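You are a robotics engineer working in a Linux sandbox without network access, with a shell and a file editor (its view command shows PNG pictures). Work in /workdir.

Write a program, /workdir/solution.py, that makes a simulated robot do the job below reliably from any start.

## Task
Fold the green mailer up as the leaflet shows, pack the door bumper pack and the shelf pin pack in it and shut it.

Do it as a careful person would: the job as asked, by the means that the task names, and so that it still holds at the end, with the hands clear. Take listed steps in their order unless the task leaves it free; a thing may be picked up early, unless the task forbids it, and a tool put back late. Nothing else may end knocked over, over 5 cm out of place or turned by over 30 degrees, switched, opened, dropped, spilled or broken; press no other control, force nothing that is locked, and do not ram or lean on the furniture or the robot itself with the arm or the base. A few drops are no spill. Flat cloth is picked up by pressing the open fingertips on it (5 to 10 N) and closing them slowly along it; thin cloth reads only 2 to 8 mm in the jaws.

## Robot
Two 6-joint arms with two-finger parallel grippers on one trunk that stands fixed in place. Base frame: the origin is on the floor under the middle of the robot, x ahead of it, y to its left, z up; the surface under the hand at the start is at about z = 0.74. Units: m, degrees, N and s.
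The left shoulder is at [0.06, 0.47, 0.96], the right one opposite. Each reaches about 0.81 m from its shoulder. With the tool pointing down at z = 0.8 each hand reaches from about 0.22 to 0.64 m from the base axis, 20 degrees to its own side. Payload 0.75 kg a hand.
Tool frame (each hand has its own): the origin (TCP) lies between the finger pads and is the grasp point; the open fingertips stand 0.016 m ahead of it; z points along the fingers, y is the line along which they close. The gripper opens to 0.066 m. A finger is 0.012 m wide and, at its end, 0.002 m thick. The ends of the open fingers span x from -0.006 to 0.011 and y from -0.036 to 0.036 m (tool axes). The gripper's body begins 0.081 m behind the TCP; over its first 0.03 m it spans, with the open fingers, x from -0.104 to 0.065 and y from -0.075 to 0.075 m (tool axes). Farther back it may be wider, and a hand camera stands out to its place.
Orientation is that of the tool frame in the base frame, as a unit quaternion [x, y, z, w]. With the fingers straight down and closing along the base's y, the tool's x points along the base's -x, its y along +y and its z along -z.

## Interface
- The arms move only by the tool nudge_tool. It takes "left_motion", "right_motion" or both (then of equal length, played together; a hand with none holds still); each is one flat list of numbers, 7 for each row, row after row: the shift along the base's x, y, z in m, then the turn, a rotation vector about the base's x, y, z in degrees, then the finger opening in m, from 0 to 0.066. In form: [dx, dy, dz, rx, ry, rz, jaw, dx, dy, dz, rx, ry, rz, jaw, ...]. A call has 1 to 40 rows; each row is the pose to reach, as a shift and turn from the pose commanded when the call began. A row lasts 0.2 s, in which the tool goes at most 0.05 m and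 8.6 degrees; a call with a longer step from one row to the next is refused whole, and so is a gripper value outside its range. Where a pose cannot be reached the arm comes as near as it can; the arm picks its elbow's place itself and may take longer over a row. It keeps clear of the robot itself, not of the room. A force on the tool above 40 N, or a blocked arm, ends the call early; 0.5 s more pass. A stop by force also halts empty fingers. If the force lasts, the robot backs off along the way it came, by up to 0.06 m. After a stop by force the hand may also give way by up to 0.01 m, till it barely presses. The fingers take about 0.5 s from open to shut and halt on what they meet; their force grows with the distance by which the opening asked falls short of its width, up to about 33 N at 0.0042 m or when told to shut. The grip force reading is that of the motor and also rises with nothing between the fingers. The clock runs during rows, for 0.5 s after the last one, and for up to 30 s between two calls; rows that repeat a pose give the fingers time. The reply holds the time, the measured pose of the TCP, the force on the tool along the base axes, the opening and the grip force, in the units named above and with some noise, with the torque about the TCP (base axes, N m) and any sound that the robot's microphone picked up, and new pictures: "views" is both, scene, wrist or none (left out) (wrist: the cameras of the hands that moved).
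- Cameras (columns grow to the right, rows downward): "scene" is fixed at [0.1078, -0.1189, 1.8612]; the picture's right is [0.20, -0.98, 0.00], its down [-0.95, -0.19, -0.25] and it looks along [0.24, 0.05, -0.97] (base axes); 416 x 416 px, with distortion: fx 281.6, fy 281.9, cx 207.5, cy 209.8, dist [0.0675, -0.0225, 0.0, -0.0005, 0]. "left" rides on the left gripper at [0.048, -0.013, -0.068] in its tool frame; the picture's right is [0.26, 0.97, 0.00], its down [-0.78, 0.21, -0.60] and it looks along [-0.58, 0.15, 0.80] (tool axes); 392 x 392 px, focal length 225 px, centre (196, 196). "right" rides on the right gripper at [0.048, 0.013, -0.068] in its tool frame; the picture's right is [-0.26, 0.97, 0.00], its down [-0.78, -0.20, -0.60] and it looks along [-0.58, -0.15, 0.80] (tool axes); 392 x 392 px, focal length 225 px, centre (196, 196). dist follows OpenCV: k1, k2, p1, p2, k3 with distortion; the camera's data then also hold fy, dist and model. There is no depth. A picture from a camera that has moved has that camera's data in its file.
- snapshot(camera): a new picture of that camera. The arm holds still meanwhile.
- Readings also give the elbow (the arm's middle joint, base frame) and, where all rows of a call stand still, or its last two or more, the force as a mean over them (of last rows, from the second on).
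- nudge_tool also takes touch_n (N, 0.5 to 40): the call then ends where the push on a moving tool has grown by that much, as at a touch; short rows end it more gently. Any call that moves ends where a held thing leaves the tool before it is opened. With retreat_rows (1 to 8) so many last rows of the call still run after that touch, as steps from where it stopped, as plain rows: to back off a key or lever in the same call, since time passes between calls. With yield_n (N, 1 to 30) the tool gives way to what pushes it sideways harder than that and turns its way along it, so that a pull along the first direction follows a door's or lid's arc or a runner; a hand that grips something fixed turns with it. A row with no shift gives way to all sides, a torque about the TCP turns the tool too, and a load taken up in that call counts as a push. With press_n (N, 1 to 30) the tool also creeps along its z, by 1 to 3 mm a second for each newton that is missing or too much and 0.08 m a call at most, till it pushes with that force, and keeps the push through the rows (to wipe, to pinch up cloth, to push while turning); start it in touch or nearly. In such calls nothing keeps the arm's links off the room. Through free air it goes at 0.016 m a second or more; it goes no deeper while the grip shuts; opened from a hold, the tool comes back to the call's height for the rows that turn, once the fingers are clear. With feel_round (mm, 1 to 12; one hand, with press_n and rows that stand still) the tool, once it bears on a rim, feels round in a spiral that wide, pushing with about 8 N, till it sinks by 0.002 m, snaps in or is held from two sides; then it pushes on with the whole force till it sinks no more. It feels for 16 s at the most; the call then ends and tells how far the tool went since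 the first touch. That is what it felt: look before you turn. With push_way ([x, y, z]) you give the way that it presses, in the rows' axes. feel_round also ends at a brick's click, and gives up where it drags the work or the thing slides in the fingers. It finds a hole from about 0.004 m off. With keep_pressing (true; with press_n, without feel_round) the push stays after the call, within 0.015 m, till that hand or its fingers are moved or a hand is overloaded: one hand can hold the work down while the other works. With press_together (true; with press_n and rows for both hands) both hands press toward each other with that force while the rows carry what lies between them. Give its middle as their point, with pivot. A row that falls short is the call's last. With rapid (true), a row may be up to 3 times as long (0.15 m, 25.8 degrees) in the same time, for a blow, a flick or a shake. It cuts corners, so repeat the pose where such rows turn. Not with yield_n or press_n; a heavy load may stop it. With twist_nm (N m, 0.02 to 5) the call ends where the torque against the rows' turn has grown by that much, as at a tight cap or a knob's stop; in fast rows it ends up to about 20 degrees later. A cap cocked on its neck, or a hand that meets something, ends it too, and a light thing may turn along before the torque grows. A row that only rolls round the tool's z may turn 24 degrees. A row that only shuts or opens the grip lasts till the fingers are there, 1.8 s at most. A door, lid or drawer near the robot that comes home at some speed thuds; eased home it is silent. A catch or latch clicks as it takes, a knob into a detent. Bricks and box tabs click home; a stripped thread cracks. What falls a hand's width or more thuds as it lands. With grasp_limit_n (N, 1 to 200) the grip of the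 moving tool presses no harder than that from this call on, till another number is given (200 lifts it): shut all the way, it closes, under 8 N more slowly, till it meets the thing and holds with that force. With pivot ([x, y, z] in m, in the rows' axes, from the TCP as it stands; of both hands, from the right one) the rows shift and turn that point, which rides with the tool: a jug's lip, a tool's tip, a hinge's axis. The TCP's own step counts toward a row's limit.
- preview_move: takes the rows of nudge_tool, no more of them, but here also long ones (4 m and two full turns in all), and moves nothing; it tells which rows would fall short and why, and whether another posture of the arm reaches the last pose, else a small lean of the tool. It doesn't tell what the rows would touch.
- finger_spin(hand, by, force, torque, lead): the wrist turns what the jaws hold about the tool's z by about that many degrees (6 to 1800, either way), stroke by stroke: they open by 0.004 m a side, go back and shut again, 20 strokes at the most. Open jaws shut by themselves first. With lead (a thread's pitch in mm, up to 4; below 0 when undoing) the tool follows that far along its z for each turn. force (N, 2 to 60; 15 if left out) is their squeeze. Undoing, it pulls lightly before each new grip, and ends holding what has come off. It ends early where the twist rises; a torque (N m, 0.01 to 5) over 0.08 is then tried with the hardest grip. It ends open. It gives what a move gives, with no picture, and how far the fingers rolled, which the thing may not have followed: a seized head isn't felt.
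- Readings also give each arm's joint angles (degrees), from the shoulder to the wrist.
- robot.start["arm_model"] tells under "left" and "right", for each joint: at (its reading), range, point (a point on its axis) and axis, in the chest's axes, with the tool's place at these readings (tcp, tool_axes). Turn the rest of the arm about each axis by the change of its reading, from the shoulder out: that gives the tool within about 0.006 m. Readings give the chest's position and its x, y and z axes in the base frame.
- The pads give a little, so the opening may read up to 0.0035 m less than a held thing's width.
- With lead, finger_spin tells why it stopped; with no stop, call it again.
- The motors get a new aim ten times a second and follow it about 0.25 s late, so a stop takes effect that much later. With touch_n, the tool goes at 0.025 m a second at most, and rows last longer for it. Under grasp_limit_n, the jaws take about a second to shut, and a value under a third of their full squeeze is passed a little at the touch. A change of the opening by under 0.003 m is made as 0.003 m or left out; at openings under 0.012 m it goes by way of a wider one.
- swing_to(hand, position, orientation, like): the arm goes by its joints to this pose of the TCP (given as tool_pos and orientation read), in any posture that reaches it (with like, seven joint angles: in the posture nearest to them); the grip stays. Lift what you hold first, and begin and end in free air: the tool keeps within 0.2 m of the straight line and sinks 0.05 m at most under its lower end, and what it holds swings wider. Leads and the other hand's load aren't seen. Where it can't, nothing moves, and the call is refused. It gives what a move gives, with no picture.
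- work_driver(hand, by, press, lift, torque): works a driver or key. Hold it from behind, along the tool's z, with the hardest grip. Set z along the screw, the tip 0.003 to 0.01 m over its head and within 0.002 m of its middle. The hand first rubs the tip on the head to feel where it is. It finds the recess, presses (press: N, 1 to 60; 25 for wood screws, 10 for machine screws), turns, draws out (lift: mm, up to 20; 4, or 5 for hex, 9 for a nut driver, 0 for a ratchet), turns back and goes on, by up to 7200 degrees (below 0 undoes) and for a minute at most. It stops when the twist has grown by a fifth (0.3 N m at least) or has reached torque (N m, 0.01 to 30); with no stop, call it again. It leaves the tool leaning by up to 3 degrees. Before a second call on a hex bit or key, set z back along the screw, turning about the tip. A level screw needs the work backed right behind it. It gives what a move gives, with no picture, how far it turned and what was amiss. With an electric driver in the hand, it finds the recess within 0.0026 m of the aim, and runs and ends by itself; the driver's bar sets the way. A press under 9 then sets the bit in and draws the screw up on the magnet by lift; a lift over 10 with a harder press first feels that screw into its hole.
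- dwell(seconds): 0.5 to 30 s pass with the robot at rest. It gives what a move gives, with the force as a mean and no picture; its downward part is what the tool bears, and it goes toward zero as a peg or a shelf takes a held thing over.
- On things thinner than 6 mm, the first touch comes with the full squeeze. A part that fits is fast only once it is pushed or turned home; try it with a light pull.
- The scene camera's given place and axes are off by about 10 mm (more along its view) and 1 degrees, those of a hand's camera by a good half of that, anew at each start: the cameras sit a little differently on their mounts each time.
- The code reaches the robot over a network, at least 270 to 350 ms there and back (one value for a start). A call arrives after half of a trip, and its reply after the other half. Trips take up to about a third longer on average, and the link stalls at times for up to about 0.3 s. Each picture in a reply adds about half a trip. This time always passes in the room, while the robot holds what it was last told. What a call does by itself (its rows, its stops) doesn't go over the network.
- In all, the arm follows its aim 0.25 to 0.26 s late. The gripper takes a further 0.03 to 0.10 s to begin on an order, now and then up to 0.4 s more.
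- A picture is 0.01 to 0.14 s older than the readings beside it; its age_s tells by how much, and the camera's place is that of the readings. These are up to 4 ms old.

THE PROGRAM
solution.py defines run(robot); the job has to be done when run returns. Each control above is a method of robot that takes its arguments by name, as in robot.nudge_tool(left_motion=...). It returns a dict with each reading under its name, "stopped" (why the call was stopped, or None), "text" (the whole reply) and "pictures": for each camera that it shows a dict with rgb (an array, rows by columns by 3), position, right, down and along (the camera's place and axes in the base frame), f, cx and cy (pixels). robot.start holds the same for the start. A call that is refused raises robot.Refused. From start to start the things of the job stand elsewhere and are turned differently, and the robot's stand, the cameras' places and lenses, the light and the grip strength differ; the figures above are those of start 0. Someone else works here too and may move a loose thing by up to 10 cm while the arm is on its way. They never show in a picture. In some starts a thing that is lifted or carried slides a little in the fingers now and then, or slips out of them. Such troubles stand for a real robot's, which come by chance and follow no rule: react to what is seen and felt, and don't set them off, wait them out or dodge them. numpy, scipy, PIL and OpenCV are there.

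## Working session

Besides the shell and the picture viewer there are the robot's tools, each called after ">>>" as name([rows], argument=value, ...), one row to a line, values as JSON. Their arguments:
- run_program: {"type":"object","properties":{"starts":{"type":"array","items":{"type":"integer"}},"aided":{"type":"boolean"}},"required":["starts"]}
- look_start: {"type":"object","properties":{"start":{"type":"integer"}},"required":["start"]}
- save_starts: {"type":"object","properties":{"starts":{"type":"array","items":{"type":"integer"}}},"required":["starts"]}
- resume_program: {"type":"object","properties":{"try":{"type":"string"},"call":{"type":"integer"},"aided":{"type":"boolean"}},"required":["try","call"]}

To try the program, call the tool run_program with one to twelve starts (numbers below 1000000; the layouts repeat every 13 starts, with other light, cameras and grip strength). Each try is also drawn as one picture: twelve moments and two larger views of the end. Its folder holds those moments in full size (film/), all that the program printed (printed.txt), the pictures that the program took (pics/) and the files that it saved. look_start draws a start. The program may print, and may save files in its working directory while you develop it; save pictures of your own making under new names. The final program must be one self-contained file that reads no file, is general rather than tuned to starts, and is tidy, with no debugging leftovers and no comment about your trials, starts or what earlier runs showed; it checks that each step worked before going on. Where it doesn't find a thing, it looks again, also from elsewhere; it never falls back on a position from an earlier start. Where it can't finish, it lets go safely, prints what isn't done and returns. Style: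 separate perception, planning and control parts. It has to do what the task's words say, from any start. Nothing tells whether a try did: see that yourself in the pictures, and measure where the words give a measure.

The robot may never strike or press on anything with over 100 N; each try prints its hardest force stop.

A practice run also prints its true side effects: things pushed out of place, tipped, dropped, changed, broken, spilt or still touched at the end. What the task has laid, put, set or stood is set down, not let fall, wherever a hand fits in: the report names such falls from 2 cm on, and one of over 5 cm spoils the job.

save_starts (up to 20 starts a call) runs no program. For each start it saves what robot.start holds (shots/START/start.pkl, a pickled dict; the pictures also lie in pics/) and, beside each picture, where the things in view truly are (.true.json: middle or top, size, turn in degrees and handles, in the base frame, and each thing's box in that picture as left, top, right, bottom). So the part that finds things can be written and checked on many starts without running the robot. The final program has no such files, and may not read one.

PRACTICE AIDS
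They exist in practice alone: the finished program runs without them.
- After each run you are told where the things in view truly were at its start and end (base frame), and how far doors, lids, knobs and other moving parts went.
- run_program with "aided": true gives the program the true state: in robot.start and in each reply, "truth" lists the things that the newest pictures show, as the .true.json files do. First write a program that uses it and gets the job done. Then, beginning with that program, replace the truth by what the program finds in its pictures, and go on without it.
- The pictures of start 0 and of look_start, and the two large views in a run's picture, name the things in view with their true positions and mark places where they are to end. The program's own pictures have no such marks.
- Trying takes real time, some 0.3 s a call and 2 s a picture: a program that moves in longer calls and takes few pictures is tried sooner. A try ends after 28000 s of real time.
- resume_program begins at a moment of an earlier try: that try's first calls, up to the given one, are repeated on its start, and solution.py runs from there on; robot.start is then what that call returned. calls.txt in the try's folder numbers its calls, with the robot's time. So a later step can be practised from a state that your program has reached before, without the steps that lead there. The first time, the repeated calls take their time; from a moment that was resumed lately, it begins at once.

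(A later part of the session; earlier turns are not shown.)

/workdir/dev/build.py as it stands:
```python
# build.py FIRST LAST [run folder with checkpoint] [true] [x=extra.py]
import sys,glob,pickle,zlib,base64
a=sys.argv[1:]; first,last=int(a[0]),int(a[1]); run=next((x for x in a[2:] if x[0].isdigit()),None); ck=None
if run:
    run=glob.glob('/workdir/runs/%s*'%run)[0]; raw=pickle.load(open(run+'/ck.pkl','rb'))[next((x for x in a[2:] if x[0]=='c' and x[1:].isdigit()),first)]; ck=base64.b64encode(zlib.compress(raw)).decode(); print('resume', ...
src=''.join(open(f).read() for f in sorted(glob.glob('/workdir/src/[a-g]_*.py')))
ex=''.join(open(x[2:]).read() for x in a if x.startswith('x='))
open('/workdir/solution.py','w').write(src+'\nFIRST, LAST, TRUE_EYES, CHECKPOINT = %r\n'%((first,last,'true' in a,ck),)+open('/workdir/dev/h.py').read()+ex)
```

```bash
cd /workdir && ls -la . src dev | head -120 && wc -l src/*.py dev/h.py dev/dry.py dev/build.py
```

```text
.:
total 132
drwxr-xr-x  9 agent agent  4096 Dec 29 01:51 .
drwxr-xr-x 22 root  root   4096 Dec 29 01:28 ..
drwxr-xr-x  2 agent agent  4096 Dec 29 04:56 dev
drwxr-xr-x  2 agent agent  4096 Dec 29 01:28 pics
drwxr-xr-x 56 agent agent  4096 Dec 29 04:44 runs
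drwxr-xr-x 15 agent agent  4096 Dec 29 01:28 shots
-rw-r--r--  1 agent agent 85676 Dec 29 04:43 solution.py
drwxr-xr-x  2 agent agent  4096 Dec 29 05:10 src
drwxr-xr-x  3 agent agent  4096 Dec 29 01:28 start0
drwxr-xr-x  2 agent agent  4096 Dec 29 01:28 v

dev:
total 79176
drwxr-xr-x 2 agent agent     4096 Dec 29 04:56 .
drwxr-xr-x 9 agent agent     4096 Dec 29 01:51 ..
-rw-r--r-- 1 agent agent      131 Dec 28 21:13 b.sh
-rw-r--r-- 1 agent agent      796 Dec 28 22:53 build.py
-rw-r--r-- 1 agent agent     4967 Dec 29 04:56 chk.py
-rw-r--r-- 1 agent agent     4942 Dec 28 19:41 ctl0.py
-rw-r--r-- 1 agent agent      857 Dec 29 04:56 df.py
-rw-r--r-- 1 agent agent     5291 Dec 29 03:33 dry.py
-rw-r--r-- 1 agent agent      882 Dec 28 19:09 e1.py
-rw-r--r-- 1 agent agent     2484 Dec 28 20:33 e10.py
-rw-r--r-- 1 agent agent     2452 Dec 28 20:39 e11.py
-rw-r--r-- 1 agent agent     1603 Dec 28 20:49 e12.py
-rw-r--r-- 1 agent agent      303 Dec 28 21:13 e13.py
-rw-r--r-- 1 agent agent     1682 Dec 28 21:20 e14.py
-rw-r--r-- 1 agent agent     1581 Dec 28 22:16 e15.py
-rw-r--r-- 1 agent agent     2003 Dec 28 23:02 e16.py
-rw-r--r-- 1 agent agent     2196 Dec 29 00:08 e17.py
-rw-r--r-- 1 agent agent     1129 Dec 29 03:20 e18.py
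-rw-r--r-- 1 agent agent     1271 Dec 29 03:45 e19.py
-rw-r--r-- 1 agent agent     1123 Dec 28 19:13 e2.py
-rw-r--r-- 1 agent agent     1209 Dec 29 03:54 e20.py
-rw-r--r-- 1 agent agent      968 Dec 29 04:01 e21.py
-rw-r--r-- 1 agent agent     1658 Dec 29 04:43 e22.py
-rw-r--r-- 1 agent agent     1107 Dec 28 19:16 e3.py
-rw-r--r-- 1 agent agent     2056 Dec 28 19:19 e4.py
-rw-r--r-- 1 agent agent     1680 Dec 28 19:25 e5.py
-rw-r--r-- 1 agent agent     2429 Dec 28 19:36 e6.py
-rw-r--r-- 1 agent agent     3192 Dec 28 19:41 e7.py
-rw-r--r-- 1 agent agent     2321 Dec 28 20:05 e8.py
-rw-r--r-- 1 agent agent     3268 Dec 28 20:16 e9.py
-rw-r--r-- 1 agent agent     1265 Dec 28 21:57 ev.py
-rw-r--r-- 1 agent agent     2719 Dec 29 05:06 ev2.py
-rw-r--r-- 1 agent agent     4768 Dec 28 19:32 flat.py
-rw-r--r-- 1 agent agent     1549 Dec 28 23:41 give.py
-rw-r--r-- 1 agent agent     6695 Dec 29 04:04 h.py
-rw-r--r-- 1 agent agent     2088 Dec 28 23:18 hold.py
-rw-r--r-- 1 agent agent     6658 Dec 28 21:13 j.py
-rw-r--r-- 1 agent agent     1128 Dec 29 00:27 jt.py
-rw-r--r-- 1 agent agent     1819 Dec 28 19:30 kin.py
-rw-r--r-- 1 agent agent     3256 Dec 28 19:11 lib0.py
-rw-r--r-- 1 agent agent      746 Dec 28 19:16 log.py
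-rw-r--r-- 1 agent agent      123 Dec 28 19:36 mk.sh
-rw-r--r-- 1 agent agent     1065 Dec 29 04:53 mkset.py
-rw-r--r-- 1 agent agent      714 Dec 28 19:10 mont.py
-rw-r--r-- 1 agent agent      875 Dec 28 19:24 ortho.py
-rw-r--r-- 1 agent agent      152 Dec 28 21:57 out.sh
-rw-r--r-- 1 agent agent     2786 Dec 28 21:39 pick.py
-rw-r--r-- 1 agent agent      885 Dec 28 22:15 pics.py
-rw-r--r-- 1 agent agent     1100 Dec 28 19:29 plot.py
-rw-r--r-- 1 agent agent     2068 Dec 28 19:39 servo.py
-rw-r--r-- 1 agent agent 80830598 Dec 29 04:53 set.pkl
-rw-r--r-- 1 agent agent      968 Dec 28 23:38 tr.py
-rw-r--r-- 1 agent agent      465 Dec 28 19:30 truepose.pkl
-rw-r--r-- 1 agent agent      934 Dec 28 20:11 x0.py

src:
total 112
drwxr-xr-x 2 agent agent  4096 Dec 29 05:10 .
drwxr-xr-x 9 agent agent  4096 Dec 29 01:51 ..
-rw-r--r-- 1 agent agent  1946 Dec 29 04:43 a_head.py
-rw-r--r-- 1 agent agent  4324 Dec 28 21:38 b_arm.py
-rw-r--r-- 1 agent agent  6983 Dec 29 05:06 c_mailer.py
-rw-r--r-- 1 agent agent 17351 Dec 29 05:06 d_see.py
-rw-r--r-- 1 agent agent 16876 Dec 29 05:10 e_plan.py
-rw-r--r-- 1 agent agent 11525 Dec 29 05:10 f_ctl.py
-rw-r--r-- 1 agent agent 25522 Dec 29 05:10 g_job.py
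-rw-r--r-- 1 agent agent   421 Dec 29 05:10 h_run.py
   71 src/a_head.py
   91 src/b_arm.py
  158 src/c_mailer.py
  295 src/d_see.py
  304 src/e_plan.py
  223 src/f_ctl.py
  491 src/g_job.py
   12 src/h_run.py
   87 dev/h.py
   80 dev/dry.py
    8 dev/build.py
 1820 total
```

```bash
cd /workdir && cat src/a_*.py src/b_*.py src/c_*.py
```

```text
"""Folds the green mailer, packs the two packs in it and shuts it.

Lengths are in mm, angles of card and tool in degrees, joint angles in radians.
The parts: geometry, perception, planning, control, and the job itself.
"""
import re
from contextlib import suppress
from itertools import product

import cv2
import numpy as np
from scipy.ndimage import map_coordinates
from scipy.optimize import least_squares
from scipy.spatial.transform import Rotation

HANDS = ('left', 'right')
SIDE = {'left': -1.0, 'right': 1.0}
OTHER = {'left': 'right', 'right': 'left'}
TABLE = 740.0
X, Y, Z = np.eye(3)


class Trouble(Exception):
    """A step did not go as planned."""


# ======================================================================= geometry

def sind(angle):
    return np.sin(np.radians(angle))


def cosd(angle):
    return np.cos(np.radians(angle))


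def wrap(angle, period=360.0):
    return (angle + period / 2) % period - period / 2


def unit(vector):
    vector = np.asarray(vector, float)
    return vector / np.linalg.norm(vector, axis=-1, keepdims=True)


def turn(vector):
    """Rotation matrix of a rotation vector in radians."""
    angle = float(np.sqrt(np.dot(vector, vector)))
    if angle < 1e-12:
        return np.eye(3)
    x, y, z = np.asarray(vector) / angle
    cross = np.array([[0, -z, y], [z, 0, -x], [-y, x, 0]])
    return np.eye(3) + np.sin(angle) * cross + (1 - np.cos(angle)) * cross @ cross


def about(axis, angle):
    return turn(np.radians(angle) * np.asarray(axis, float))


def turn_between(start, end):
    """Rotation vector (radians, base axes) that takes one orientation to the other."""
    return Rotation.from_matrix(end @ start.T).as_rotvec()


def tool_axes(along, camera_side):
    """Tool orientation with the fingers along one direction and the camera toward another."""
    z = unit(along)
    x = unit(camera_side - z * np.dot(camera_side, z))
    return np.c_[x, np.cross(z, x), z]


SHOULDER = {'left': np.array([60.0, 470.0, 960.0]), 'right': np.array([60.0, -470.0, 960.0])}
UPPER_ARM, FOREARM, WRIST_TO_TCP, TCP_TO_TIP = np.array([60.0, 0.0, 300.0]), 300.0, 199.4, 16.0
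JOINT_LOW = np.radians([-170, -100, 6, -165, 8, -170])
JOINT_HIGH = np.radians([170, 67, 172, 165, 120, 170])
OPEN = 66.0


def arm_links(hand, q):
    """Joint axes, elbow, wrist and tool orientation at these joint angles."""
    side = SIDE[hand]
    axes = turn(side * q[0] * Z) @ turn(q[1] * Y)
    pitch = axes[:, 1]
    elbow = SHOULDER[hand] + axes @ UPPER_ARM
    axes = axes @ turn(q[2] * Y)
    forearm = axes[:, 2]
    axes = axes @ turn(side * q[3] * Z) @ turn(q[4] * Y)
    joints = np.array([side * Z, pitch, pitch, side * forearm, axes[:, 1], side * axes[:, 2]])
    return joints, elbow, elbow + FOREARM * forearm, axes @ turn(side * q[5] * Z)


def forward(hand, q):
    """Place of the TCP and orientation of the tool."""
    _, _, wrist, axes = arm_links(hand, q)
    return wrist + WRIST_TO_TCP * axes[:, 2], axes


def inverse(hand, tcp, axes, near=None):
    """Joint angles for a TCP pose (wrist bent forward, or nearest to `near`); None if too far."""
    side = SIDE[hand]
    wrist = tcp - WRIST_TO_TCP * axes[:, 2] - SHOULDER[hand]
    upper, crank = np.linalg.norm(UPPER_ARM), np.arctan2(UPPER_ARM[0], UPPER_ARM[2])
    cosine = (wrist @ wrist - upper ** 2 - FOREARM ** 2) / (2 * upper * FOREARM)
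    if abs(cosine) >= 1:
        return None
    waist, bend = np.arctan2(wrist[1], wrist[0]), np.arccos(cosine)
    lift = (np.arctan2(np.hypot(*wrist[:2]), wrist[2]) - crank
            - np.arctan2(FOREARM * np.sin(bend), upper + FOREARM * cosine))
    rest = (turn(waist * Z) @ turn((lift + bend + crank) * Y)).T @ axes
    choices = [np.array([side * waist, lift, bend + crank,
                         side * np.arctan2(way * rest[1, 2], way * rest[0, 2]),
                         way * np.arccos(np.clip(rest[2, 2], -1, 1)),
                         side * np.arctan2(way * rest[2, 1], -way * rest[2, 0])]) for way in (1, -1)]
    return choices[0] if near is None else min(choices, key=lambda q: np.abs(q - near).sum())


def jacobian(hand, q, point):
    """Motion of a point on the tool (3 rows) and turn of the tool (3 rows) by each joint."""
    joints, elbow, wrist, _ = arm_links(hand, q)
    pivots = np.array([SHOULDER[hand], SHOULDER[hand], elbow, wrist, wrist, wrist])
    return np.c_[np.cross(joints, point - pivots), joints].T


def weight_sag(hand, q):
    """How far the arm's own weight turns each soft joint."""
    joints, elbow, wrist, axes = arm_links(hand, q)
    upper, fore, along, across = (-np.cross(joints, lever)[:, 2] for lever in (
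        (elbow - SHOULDER[hand]) / 1000, (wrist - elbow) / 1000, axes[:, 2], axes[:, 0]))
    return np.radians([0, 3.9 * upper[1] + fore[1] + 0.42 * along[1], 1.7 * fore[2] + 0.03 * along[2],
                       0.48 * along[3], 0.53 * along[4], -0.28 * across[5]])


def read_joints(reply, hand):
    """Joint angles of a reply, refined by the finer reading of the tool's place."""
    q = np.radians(np.delete(reply[hand + '_joint angles'], 2))
    tcp = 1000 * np.array(reply[hand + '_tool_pos'])
    slope = jacobian(hand, q, tcp)[:3]
    return q + slope.T @ np.linalg.solve(slope @ slope.T + 2e3 * np.eye(3), tcp - forward(hand, q)[0])


class Calibration:
    """How one arm and its camera truly stand, against what the readings say."""

    def __init__(self, hand, values=None):
        self.hand = hand
        self.values = np.zeros(15) if values is None else values
        self.joints, self.base = np.radians(self.values[:6]), self.values[6:9]
        self.mount, self.tilt = self.values[9:12], np.radians(self.values[12:])

    def tip(self, q):
        """True place of the point between the fingertips, and true tool orientation."""
        tcp, axes = forward(self.hand, q + self.joints)
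        return tcp + self.base + TCP_TO_TIP * axes[:, 2], axes

    def joints_for(self, tip, axes):
        """Joint readings at which the fingertips truly stand so; None if out of reach."""
        q = inverse(self.hand, tip - TCP_TO_TIP * axes[:, 2] - self.base, axes)
        if q is None or (q - self.joints < JOINT_LOW).any() or (q - self.joints > JOINT_HIGH).any():
            return None
        return q - self.joints


CARD = 3.0


class Panel:
    """A panel of the blank: it hangs on `parent` at `crease` mm from the blank's middle, toward `out`.

    Its outline is given as (distance from the crease, place along the crease).
    """

    def __init__(self, parent, out, crease, outline):
        self.parent, self.out, self.crease = parent, out, crease
        self.along = Y if out[0] else X
        self.outline = np.array(outline, float)
        self.width = np.ptp(self.outline[self.outline[:, 0] == self.outline[:, 0].min(), 1])
        self.flat = (crease + self.outline[:, :1]) * out + self.outline[:, 1:] * self.along

    def cut_sides(self, panels):
        """The sides of the outline that are cut edges rather than creases, as pairs of corner numbers."""
        creases = [p for p in panels.values() if p.parent and self in (p, panels[p.parent])]
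        sides = [(i - 1, i) for i in range(len(self.flat))]
        return np.array([side for side in sides if not any(
            np.abs(self.flat[list(side)] @ p.out - p.crease).max() < 1 for p in creases)], int).reshape(-1, 2)


def mirrored(half):
    return half + [(out, -along) for out, along in half[::-1]]


def blank():
    panels = {
        'base': Panel(None, Y, 0.0, mirrored([(-64, 103.2), (64, 103.2)])),
        'front': Panel('base', -Y, 64.0, mirrored([(0, 100), (62.6, 100), (62.6, 10), (55.5, 7), (52.6, 0.1)])),
        'back': Panel('base', Y, 64.0, mirrored([(0, 100), (62.8, 100)])),
        'lid': Panel('back', Y, 126.8, mirrored([(0, 92), (125.1, 92)])),
        'tuck': Panel('lid', Y, 251.9, mirrored([(0, 87), (37, 87), (45, 84.7), (53, 77.5), (55.8, 68)]))}
    ear = [(0, 67.9), (57.6, 67.9), (60.4, 71), (60.4, 109), (35.1, 122.6), (0, 124.9)]
    wing = [(0, 130), (11, 132), (18, 136), (28, 144.5), (38, 156.5), (54.3, 181), (54.3, 225.5), (0, 244.6)]
    for hand in HANDS:
        out = SIDE[hand] * X
        panels.update({
            hand + ' front ear': Panel('front', out, 99.9, [(a, -b) for a, b in ear]),
            hand + ' back ear': Panel('back', out, 99.9, ear),
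            hand + ' outer': Panel('base', out, 103.2, mirrored([(0, 65.3), (63.2, 65.3)])),
            hand + ' top': Panel(hand + ' outer', out, 166.4, mirrored([(0, 61.2), (6.7, 61.2)])),
            hand + ' inner': Panel(hand + ' top', out, 173.1, mirrored([(0, 61.2), (60.9, 58)])),
            hand + ' wing': Panel('lid', out, 92.0, wing)})
    return panels


PANELS = blank()
CREASES = tuple(PANELS)[1:]
CUT_SIDES = {name: panel.cut_sides(PANELS) for name, panel in PANELS.items()}
SLOTS = [(np.array([(95, 21, 0), (99.3, 21, 0), (99.3, 47.5, 0), (95, 47.5, 0)]) * (SIDE[hand], end, 0), hand)
         for hand in HANDS for end in (-1, 1)]


def side_angles(hand, outer, over):
    """The creases of a side whose outer wall is up so far and whose inner wall is turned `over` from it."""
    return {hand + ' outer': outer, hand + ' top': over / 2, hand + ' inner': over / 2}


class Frame:
    """Where a panel is: its crease, the ways out from and along the crease, its inner face's normal."""

    def __init__(self, origin, out, along, normal):
        self.origin, self.out, self.along, self.normal = origin, out, along, normal

    def way(self, out=0.0, along=0.0, normal=0.0):
        return out * self.out + along * self.along + normal * self.normal

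    def at(self, out=0.0, along=0.0, normal=0.0):
        return self.origin + self.way(out, along, normal)

    def bent(self, angle):
        """The same frame, folded about its crease by so much more."""
        return Frame(self.origin, self.way(cosd(angle), 0, sind(angle)), self.along,
                     self.way(-sind(angle), 0, cosd(angle)))


class Mailer:
    """The mailer's place on the table and the angle of each crease (0 is flat)."""

    def __init__(self, x, y, yaw, angles=None):
        self.x, self.y, self.yaw = self.place = np.array([x, y, yaw], float)
        self.angles = dict.fromkeys(CREASES, 0.0)
        self.angles.update(angles or {})
        self.right, self.back, _ = about(Z, yaw).T
        self.poses = {'base': (np.c_[self.right, self.back, Z], self.at(up=CARD / 2))}

    def __getitem__(self, crease):
        return self.angles[crease]

    def over(self, hand):
        """How far the inner side wall is turned from the outer one."""
        return self[hand + ' top'] + self[hand + ' inner']

    def locked(self, hand):
        return self.over(hand) > 165

    def covered(self, name):
        return name.endswith('ear') and self.locked(name.split()[0])

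    def fixed(self, name):
        """Whether locked side walls hold this crease."""
        if name in ('front', 'back'):
            return all(map(self.locked, HANDS))
        return name.split()[-1] in ('ear', 'outer', 'top', 'inner') and self.locked(name.split()[0])

    def folded(self, angles):
        return Mailer(self.x, self.y, self.yaw, {**self.angles, **angles})

    def placed(self, x, y, yaw):
        return Mailer(x, y, yaw, self.angles)

    def off(self, place):
        """How far the mailer lies from that place, and how far it is turned from it."""
        return np.hypot(self.x - place[0], self.y - place[1]), abs(wrap(self.yaw - place[2]))

    def way(self, right=0.0, back=0.0, up=0.0):
        return right * self.right + back * self.back + up * Z

    def at(self, right=0.0, back=0.0, up=0.0):
        """A point given from the middle of the base and the table's top."""
        return np.array([self.x, self.y, TABLE]) + self.way(right, back, up)

    def pose(self, name):
        """Rotation and shift that take a panel from the flat blank's axes to its place."""
        if name not in self.poses:
            panel = PANELS[name]
            axes, shift = self.pose(panel.parent)
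            bent = axes @ about([panel.out[1], -panel.out[0], 0], self.angles[name])
            self.poses[name] = bent, shift + (axes - bent) @ panel.out * panel.crease
        return self.poses[name]

    def frame(self, name, angle=None):
        """A panel's frame, as it stands or with its own crease at the given angle."""
        panel, (axes, shift) = PANELS[name], self.pose(name)
        frame = Frame(shift + axes @ panel.out * panel.crease, axes @ panel.out, axes @ panel.along, axes[:, 2])
        return frame if angle is None else frame.bent(angle - self.angles[name])

    def corners(self, name):
        axes, shift = self.pose(name)
        return PANELS[name].flat @ axes.T + shift


class Pack:
    """One of the two packs, lying flat."""

    SIZES = {'door bumper pack': np.array([90.0, 50.0, 18.0]), 'shelf pin pack': np.array([75.0, 45.0, 18.0])}

    def __init__(self, name, x, y, yaw, floor=TABLE):
        self.name, self.size, self.foot, self.yaw = name, self.SIZES[name], np.array([x, y, floor]), yaw

    def corners(self):
        unit_box = np.array([(x, y, z) for x in (-0.5, 0.5) for y in (-0.5, 0.5) for z in (0, 1)])
        return (unit_box * self.size) @ about(Z, self.yaw).T + self.foot
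```

```bash
cd /workdir && cat src/d_see.py
```

```text
# ======================================================================= perception

def square(size):
    return np.ones((size, size), np.uint8)


class Camera:
    """A pinhole camera: its place, its axes (right, down, along) as columns, and its lens."""

    def __init__(self, place, axes, focal, centre):
        self.place, self.axes, self.focal, self.centre = place, axes, focal, centre

    def moved(self, pivot, rotation, shift):
        return Camera(pivot + rotation @ (self.place - pivot) + shift, rotation @ self.axes, self.focal, self.centre)

    def pixels(self, points):
        """Picture coordinates, counted from the picture's corner."""
        local = (points - self.place) @ self.axes
        return local[..., :2] / np.maximum(local[..., 2:], 1.0) * self.focal + self.centre

    def on_level(self, pixels, height):
        rays = np.c_[(pixels - self.centre) / self.focal, np.ones(len(pixels))] @ self.axes.T
        return self.place + rays * (height - self.place[2]) / np.minimum(rays[:, 2:], -1e-3)

    def fill(self, canvas, points, colour):
        """Paints the convex figure that these points span; what is too near is cut off."""
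        depth = (points - self.place) @ self.axes[:, 2] - 10
        if depth.min() < 0:
            near, far = depth < 0, depth >= 0
            share = depth[far, None] / (depth[far, None] - depth[near])
            cuts = points[far, None] + share[..., None] * (points[near] - points[far, None])
            points = np.r_[points[far], cuts.reshape(-1, 3)]
        if len(points) > 2:
            spots = self.pixels(points) * len(canvas) / (2 * self.centre[1]) - 0.5
            cv2.fillConvexPoly(canvas, cv2.convexHull(np.round(16 * spots).astype(np.int32)), colour, shift=4)


def card_share(rgb, greenness):
    """How much of each pixel is card. `greenness` (0 on the table, 1 on card) is blind to shade but favours the
    brighter side of an edge, so along edges the share comes from the green excess of the pixels around."""
    red, green, blue = np.moveaxis(cv2.GaussianBlur(rgb.astype(np.float32), (0, 0), 0.5), 2, 0)
    excess, smooth = green - np.maximum(red, blue), cv2.GaussianBlur(greenness, (0, 0), 0.7)
    sure, bare = (smooth > 0.6).astype(np.float32), (smooth < 0.25).astype(np.float32)
    nearby = lambda image: cv2.GaussianBlur(image, (0, 0), 1.8)
    high, low = (nearby(excess * mask) / (nearby(mask) + 1e-6) for mask in (sure, bare))
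    share = np.clip((excess - low) / np.maximum(high - low, 5), 0, 1)
    edge = (nearby(sure) > 0.02) & (nearby(bare) > 0.02)
    return np.maximum(np.clip((greenness - 0.2) / 0.6, 0, 1), share * edge).astype(np.float32)


class View:
    """A picture of a hand's camera, sorted into card, packs and the robot's own dark parts."""

    def __init__(self, picture, hand, q):
        self.hand, self.q = hand, q
        axes = Rotation.from_matrix(np.c_[picture['right'], picture['down'], picture['along']]).as_matrix()
        self.as_read = Camera(1000 * np.array(picture['position']), axes, picture['f'],
                              np.array([picture['cx'], picture['cy']], float))
        red, green, blue = np.moveaxis(np.log(picture['rgb'].astype(np.float32) + 6), 2, 0)
        tint = green - np.maximum(red, blue)
        smooth, light = cv2.GaussianBlur(tint, (0, 0), 1.2), np.maximum(red, green)
        bright = light > np.percentile(light, 95) - 0.75
        card = np.percentile(np.r_[smooth[bright & (smooth > 0.15)], [0.25] * 200], 35)
        table = np.median(np.r_[smooth[bright & (smooth < 0.05)], [-0.07] * 200])
        pale = np.percentile(np.r_[light[smooth > 0.15], [np.percentile(light, 95) - 0.3] * 200], 85)
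        self.card = card_share(picture['rgb'], (tint - table) / (card - table))
        warmth = cv2.GaussianBlur(np.minimum(red, green) - blue, (0, 0), 0.8)
        wood = np.median(np.r_[warmth[bright & (smooth < 0.05)], [0.2] * 200])
        self.packs = {'door bumper pack': (warmth < min(wood, 0.2) - 0.5) & (blue > green),
                      'shelf pin pack': (warmth > wood + 0.45) & (np.abs(red - green - 0.05 + table) < 0.2)}
        robot = ((light < pale - 0.3) & (smooth < 0.75 * card)).astype(np.uint8)
        hidden = robot | np.any(list(self.packs.values()), 0)
        self.clear = 1 - cv2.dilate(cv2.morphologyEx(hidden, cv2.MORPH_OPEN, square(5)), square(7)).astype(np.float32)

    def camera(self, calibration):
        """The camera where it truly was."""
        (tcp, axes), (tip, true_axes) = forward(self.hand, self.q), calibration.tip(self.q)
        camera = self.as_read.moved(tcp, true_axes @ axes.T, tip - TCP_TO_TIP * true_axes[:, 2] - tcp)
        return camera.moved(camera.place, turn(true_axes @ calibration.tilt), true_axes @ calibration.mount)


def beside_fingers(views):
    """The part of a camera's picture that the open fingers leave free, from views of many places."""
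    fingers = (np.mean([view.clear for view in views], 0) < 0.55).astype(np.uint8)
    return 1 - cv2.morphologyEx(fingers, cv2.MORPH_OPEN, square(9)).astype(np.float32)


def far_to_near(corners, normals, eye):
    """An order of the panels in which none hides a later one."""
    middles = np.array([points.mean(0) for points in corners])
    toward = normals * np.sign(((eye - middles) * normals).sum(1))[:, None]
    heights = [points @ toward.T - (middles * toward).sum(1) for points in corners]
    lowest, highest = np.array([h.min(0) for h in heights]), np.array([h.max(0) for h in heights])
    hides, left, order = np.minimum(-lowest.T, highest), list(range(len(corners))), []
    while left:
        order.append(left.pop(int(np.maximum(hides[np.ix_(left, left)] - 1, 0).sum(1).argmin())))
    return order


def paint_mailer(canvas, camera, mailer):
    """Paints the mailer as the camera should see it: its faces white, its cut edges black."""
    names = [name for name in PANELS if not mailer.covered(name)]
    corners = [mailer.corners(name) for name in names]
    normals = np.array([mailer.pose(name)[0][:, 2] for name in names])
    for i in far_to_near(corners, normals, camera.place):
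        name, points = names[i], corners[i]
        lift = normals[i] * np.sign((camera.place - points[0]) @ normals[i]) * CARD / 2
        camera.fill(canvas, np.r_[points + lift, points - lift], 255)
        if len(CUT_SIDES[name]):
            rim = points[CUT_SIDES[name]]
            facing = np.cross(rim[:, 1] - rim[:, 0], normals[i])
            facing *= np.sign(((rim[:, 0] - points.mean(0)) * facing).sum(1))[:, None]
            for side in rim[((camera.place - rim[:, 0]) * facing).sum(1) > 0]:
                camera.fill(canvas, np.r_[side + lift, side - lift], 0)
            camera.fill(canvas, points + lift, 255)
        for slot, hand in SLOTS if name == 'base' else ():
            if not mailer.locked(hand):
                camera.fill(canvas, slot @ mailer.pose(name)[0].T + mailer.pose(name)[1] + lift, 0)


class Match:
    """Compares what was seen in some pictures with paintings of a model."""

    def __init__(self, seen, weights, paint):
        self.seen, self.weights, self.paint = seen, weights, paint
        self.shrunk = {}

    def gap(self, model, shrink, blur):
        """Blurred difference between painting and pictures, at a `shrink`th of their size."""
        size = len(self.seen[0]) // shrink
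        small = lambda image: cv2.resize(image, (size, size), interpolation=cv2.INTER_AREA)
        if shrink not in self.shrunk:
            self.shrunk[shrink] = [(small(s * w), small(w)) for s, w in zip(self.seen, self.weights)]
        gaps = []
        for i, (seen, weight) in enumerate(self.shrunk[shrink]):
            canvas = np.zeros((3 * size, 3 * size), np.uint8)
            self.paint(canvas, i, model)
            gaps.append(cv2.GaussianBlur(small(canvas) * weight / 255 - seen, (0, 0), blur).ravel())
        return np.concatenate(gaps) * shrink

    def cost(self, model, shrink=2):
        """About how many pixels differ."""
        return shrink * float(np.abs(self.gap(model, shrink, 0.8)).sum())

    def refine(self, build, values, steps, spread, stages=((4, 2.0), (2, 1.5), (2, 0.8), (1, 1.0))):
        """Gauss-Newton from coarse to fine, on the numbers from which `build` makes the model. `steps` move an edge
        by a pixel or so; `spread` is how far each number may lie from its first value. Gives the model and how much
        the pictures tell about the numbers."""
        first, values, prior = np.array(values, float), np.array(values, float), np.diag(np.asarray(spread) ** -2.0)
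        for shrink, blur in stages:
            gap_at, reach = lambda v: self.gap(build(v), shrink, blur), np.asarray(steps) * shrink * blur
            slopes = np.array([(gap_at(values + e) - gap_at(values - e)) / np.float32(2 * e.sum()) for e in np.diag(reach)])
            told, gap = slopes @ slopes.T / 4, gap_at(values)
            for _ in range(6):
                change = -np.linalg.solve(told + prior, slopes @ gap / 4 + prior @ (values - first))
                change /= max(1, np.abs(change / reach).max() / 2.5)
                trial = gap_at(values + change)
                if trial @ trial > gap @ gap:
                    break
                values, gap = values + change, trial
                if np.abs(change / reach).max() < 0.05:
                    break
        return build(values), told


def card_match(views, paint):
    return Match([view.card for view in views], [view.clear for view in views], paint)


def mailer_match(views, calibrations):
    cameras = [view.camera(calibrations[view.hand]) for view in views]
    return card_match(views, lambda canvas, i, mailer: paint_mailer(canvas, cameras[i], mailer))


def find_blank(views, calibrations):
    """Rough place of the flat blank: slides and turns its outline over a plan of the table."""
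    cell, corner, size = 6.0, np.array([-100.0, -600.0]), 200
    grid = np.dstack([*(corner[:, None, None] + cell * np.mgrid[:size, :size]), np.full((size, size), TABLE)])
    votes, count = np.zeros((size, size), np.float32), 0.5
    for view in views:
        camera = view.camera(calibrations[view.hand])
        spots = camera.pixels(grid).astype(np.float32)
        clear = cv2.remap(view.clear, spots, None, cv2.INTER_LINEAR)
        votes, count = votes + clear * (2 * cv2.remap(view.card, spots, None, cv2.INTER_LINEAR) - 1), count + clear
    best = []
    for yaw in range(-180, 180, 4):
        stencil, flat = np.zeros((111, 111), np.float32), Mailer(0, 0, yaw)
        for name in PANELS:
            cv2.fillConvexPoly(stencil, np.round(flat.corners(name)[:, 1::-1] / cell + 55).astype(np.int32), 1)
        score = cv2.filter2D(votes / count, -1, stencil, borderType=cv2.BORDER_CONSTANT) / stencil.sum()
        best.append((score.max(), *(corner + cell * np.array(np.unravel_index(score.argmax(), score.shape))), yaw))
    return Mailer(*max(best)[1:]) if max(best)[0] > 0.35 else None


def shapes(part):
    """The ways in which a part of the mailer may stand, each as the angles of its creases."""
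    hand, kind = part.split()[0], part.split()[-1]
    if kind == 'side':
        return [side_angles(hand, *pair) for pair in [*product(range(0, 91, 15), range(0, 151, 25)), (90, 180)]]
    spans = {'back': {'back': range(0, 101, 10), 'lid': range(-45, 16, 15)},
             'lid': {'lid': range(-45, 91, 9), 'tuck': range(0, 106, 15)},
             'ear': {part: range(-40, 121, 10)}}.get(kind, {part: range(0, 111, 10)})
    return [dict(zip(spans, angles)) for angles in product(*spans.values())]


def track(views, calibrations, mailer, choices=(), drift=15.0):
    """Fits the mailer's place and its bent creases to the views. Each of the `choices` lists shapes of one part, of
    which the best is taken first. Gives the mailer and the share of the card in view that it does not explain."""
    match, loose = mailer_match(views, calibrations), {name for choice in choices for name in choice[0]}
    for stages in (((8, 2.0), (4, 2.0))[drift < 8:], ((4, 1.5), (4, 0.8)), ((4, 0.8), (2, 1.0), (1, 1.0))):
        for choice in choices:
            mailer = min([mailer] + [mailer.folded(angles) for angles in choice], key=match.cost)
        names = [name for name in CREASES if (name in loose or mailer[name]) and not mailer.fixed(name)]
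        names = names if stages[-1][1] < 2 else []
        mailer, _ = match.refine(
            lambda v, rest=mailer: rest.placed(*v[:3]).folded(dict(zip(names, v[3:]))),
            [*mailer.place, *(mailer[name] for name in names)],
            [1, 1, 0.4, *(0.4 if name in ('back', 'lid') else 1 for name in names)],
            [drift, drift, drift / 2, *(20 if name in loose else 4 for name in names)], stages)
    return mailer, match.cost(mailer) / (1 + sum((view.card * view.clear).sum() for view in views))


def search(views, calibrations, mailer):
    """Rough place of a mailer that has been pushed away."""
    match, shifts = mailer_match(views, calibrations), range(-120, 121, 30)
    return min((mailer.placed(*(mailer.place + change)) for change in product(shifts, shifts, range(-40, 41, 20))),
               key=lambda guess: match.cost(guess, 8))


def find_pack(name, views, calibrations, floor=TABLE):
    """The pack of that name as it lies on a level, from the views that show it best; None if none does."""
    found, (length, width, height) = [], Pack.SIZES[name]
    for view in views:
        mask = cv2.morphologyEx(view.packs[name].astype(np.uint8), cv2.MORPH_CLOSE, square(5))
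        blobs = cv2.findContours(cv2.morphologyEx(mask, cv2.MORPH_OPEN, square(3)), cv2.RETR_EXTERNAL,
                                 cv2.CHAIN_APPROX_SIMPLE)[0]
        if blobs:
            camera, blob = view.camera(calibrations[view.hand]), cv2.convexHull(max(blobs, key=cv2.contourArea))
            outline = camera.on_level(blob[:, 0] + 0.5, floor + height * 0.7)[:, :2].astype(np.float32)
            share = cv2.contourArea(outline) / (length * width)
            if 0.45 < share < 2.4 and cv2.contourArea(blob) > 150:
                seen = cv2.fillConvexPoly(np.zeros_like(view.card), blob, 1)
                found.append((cv2.contourArea(blob) * min(share, 1) ** 3, cv2.minAreaRect(outline)[0], camera, seen,
                              np.maximum(view.clear, cv2.dilate(seen, square(9)))))
    if not found:
        return None
    _, middles, cameras, seen, weights = zip(*sorted(found, key=lambda item: -item[0])[:2])
    match = Match(seen, weights, lambda canvas, i, pack: cameras[i].fill(canvas, pack.corners(), 255))
    build = lambda values: Pack(name, *values, floor)
    start = min(((*middles[0], yaw) for yaw in range(0, 180, 12)), key=lambda values: match.cost(build(values)))
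    return match.refine(build, start, [1, 1, 2], [30, 30, 30])[0]


class Sighting:
    """The camera's pose against the flat blank in one view, and how well that view fixes it."""

    def __init__(self, view, calibration, mailer, rough):
        self.view, self.mailer, start = view, mailer, view.camera(calibration)
        green = np.argwhere(view.card * view.clear > 0.5)[::20, ::-1]
        self.pivot = np.median(start.on_level(np.r_[green, [start.centre]], TABLE), axis=0)
        placed = lambda values: start.moved(self.pivot, about(values[:3], 1), values[3:])
        match = card_match([view], lambda canvas, _, camera: paint_mailer(canvas, camera, mailer))
        stages = ((8, 2.0), (8, 1.0), (4, 1.5), (4, 0.8), (2, 1.0)) if rough else ((2, 1.0), (1, 1.0), (1, 0.8))
        self.camera, told = match.refine(placed, np.zeros(6), [1.2, 1.2, 0.5, 1, 1, 2.5], [3, 3, 6, 30, 30, 12], stages)
        doubt = np.linalg.inv(told + 1e-4 * np.eye(6)) + np.diag([0.08, 0.08, 0.05, 0.3, 0.3, 0.3]) ** 2
        self.scale = np.linalg.cholesky(np.linalg.inv(doubt)).T

    def miss(self, calibration, mailer):
        """How far off this view is, in units of its doubt, with the arm so and the blank there."""
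        camera = self.view.camera(calibration).moved(
            mailer.at(), about(Z, self.mailer.yaw - mailer.yaw), self.mailer.at() - mailer.at())
        spin = turn_between(self.camera.axes, camera.axes)
        shift = camera.place - self.camera.moved(self.pivot, turn(spin), 0).place
        return self.scale @ np.r_[np.degrees(spin), shift]


def calibrate(views, mailer):
    """Finds the errors of both arms and cameras, and the flat blank's place, from many views of it. Also gives how
    far each view disagrees, in units of its doubt."""
    spread = np.array([0.7, 0.5, 0.7, 2, 2, 2, 4, 4, 3, 4, 4, 9, 0.5, 0.5, 0.5])
    values = np.r_[np.zeros(30), mailer.place]
    unpack = lambda v: ({hand: Calibration(hand, v[15 * i:15 * i + 15]) for i, hand in enumerate(HANDS)},
                        Mailer(*v[30:]))
    for rough in (True, False):
        calibrations, mailer = unpack(values)
        sightings = [Sighting(view, calibrations[view.hand], mailer, rough) for view in views]

        def misses(v):
            arms, blank_now = unpack(v)
            return np.concatenate([s.miss(arms[s.view.hand], blank_now) for s in sightings] + [v[:30] / np.tile(spread, 2)])
        for loss in ('soft_l1', 'cauchy'):
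            values = least_squares(misses, values, loss=loss, f_scale=2.0, max_nfev=25).x
    return (*unpack(values), np.linalg.norm(misses(values)[:-30].reshape(-1, 6), axis=1))
```

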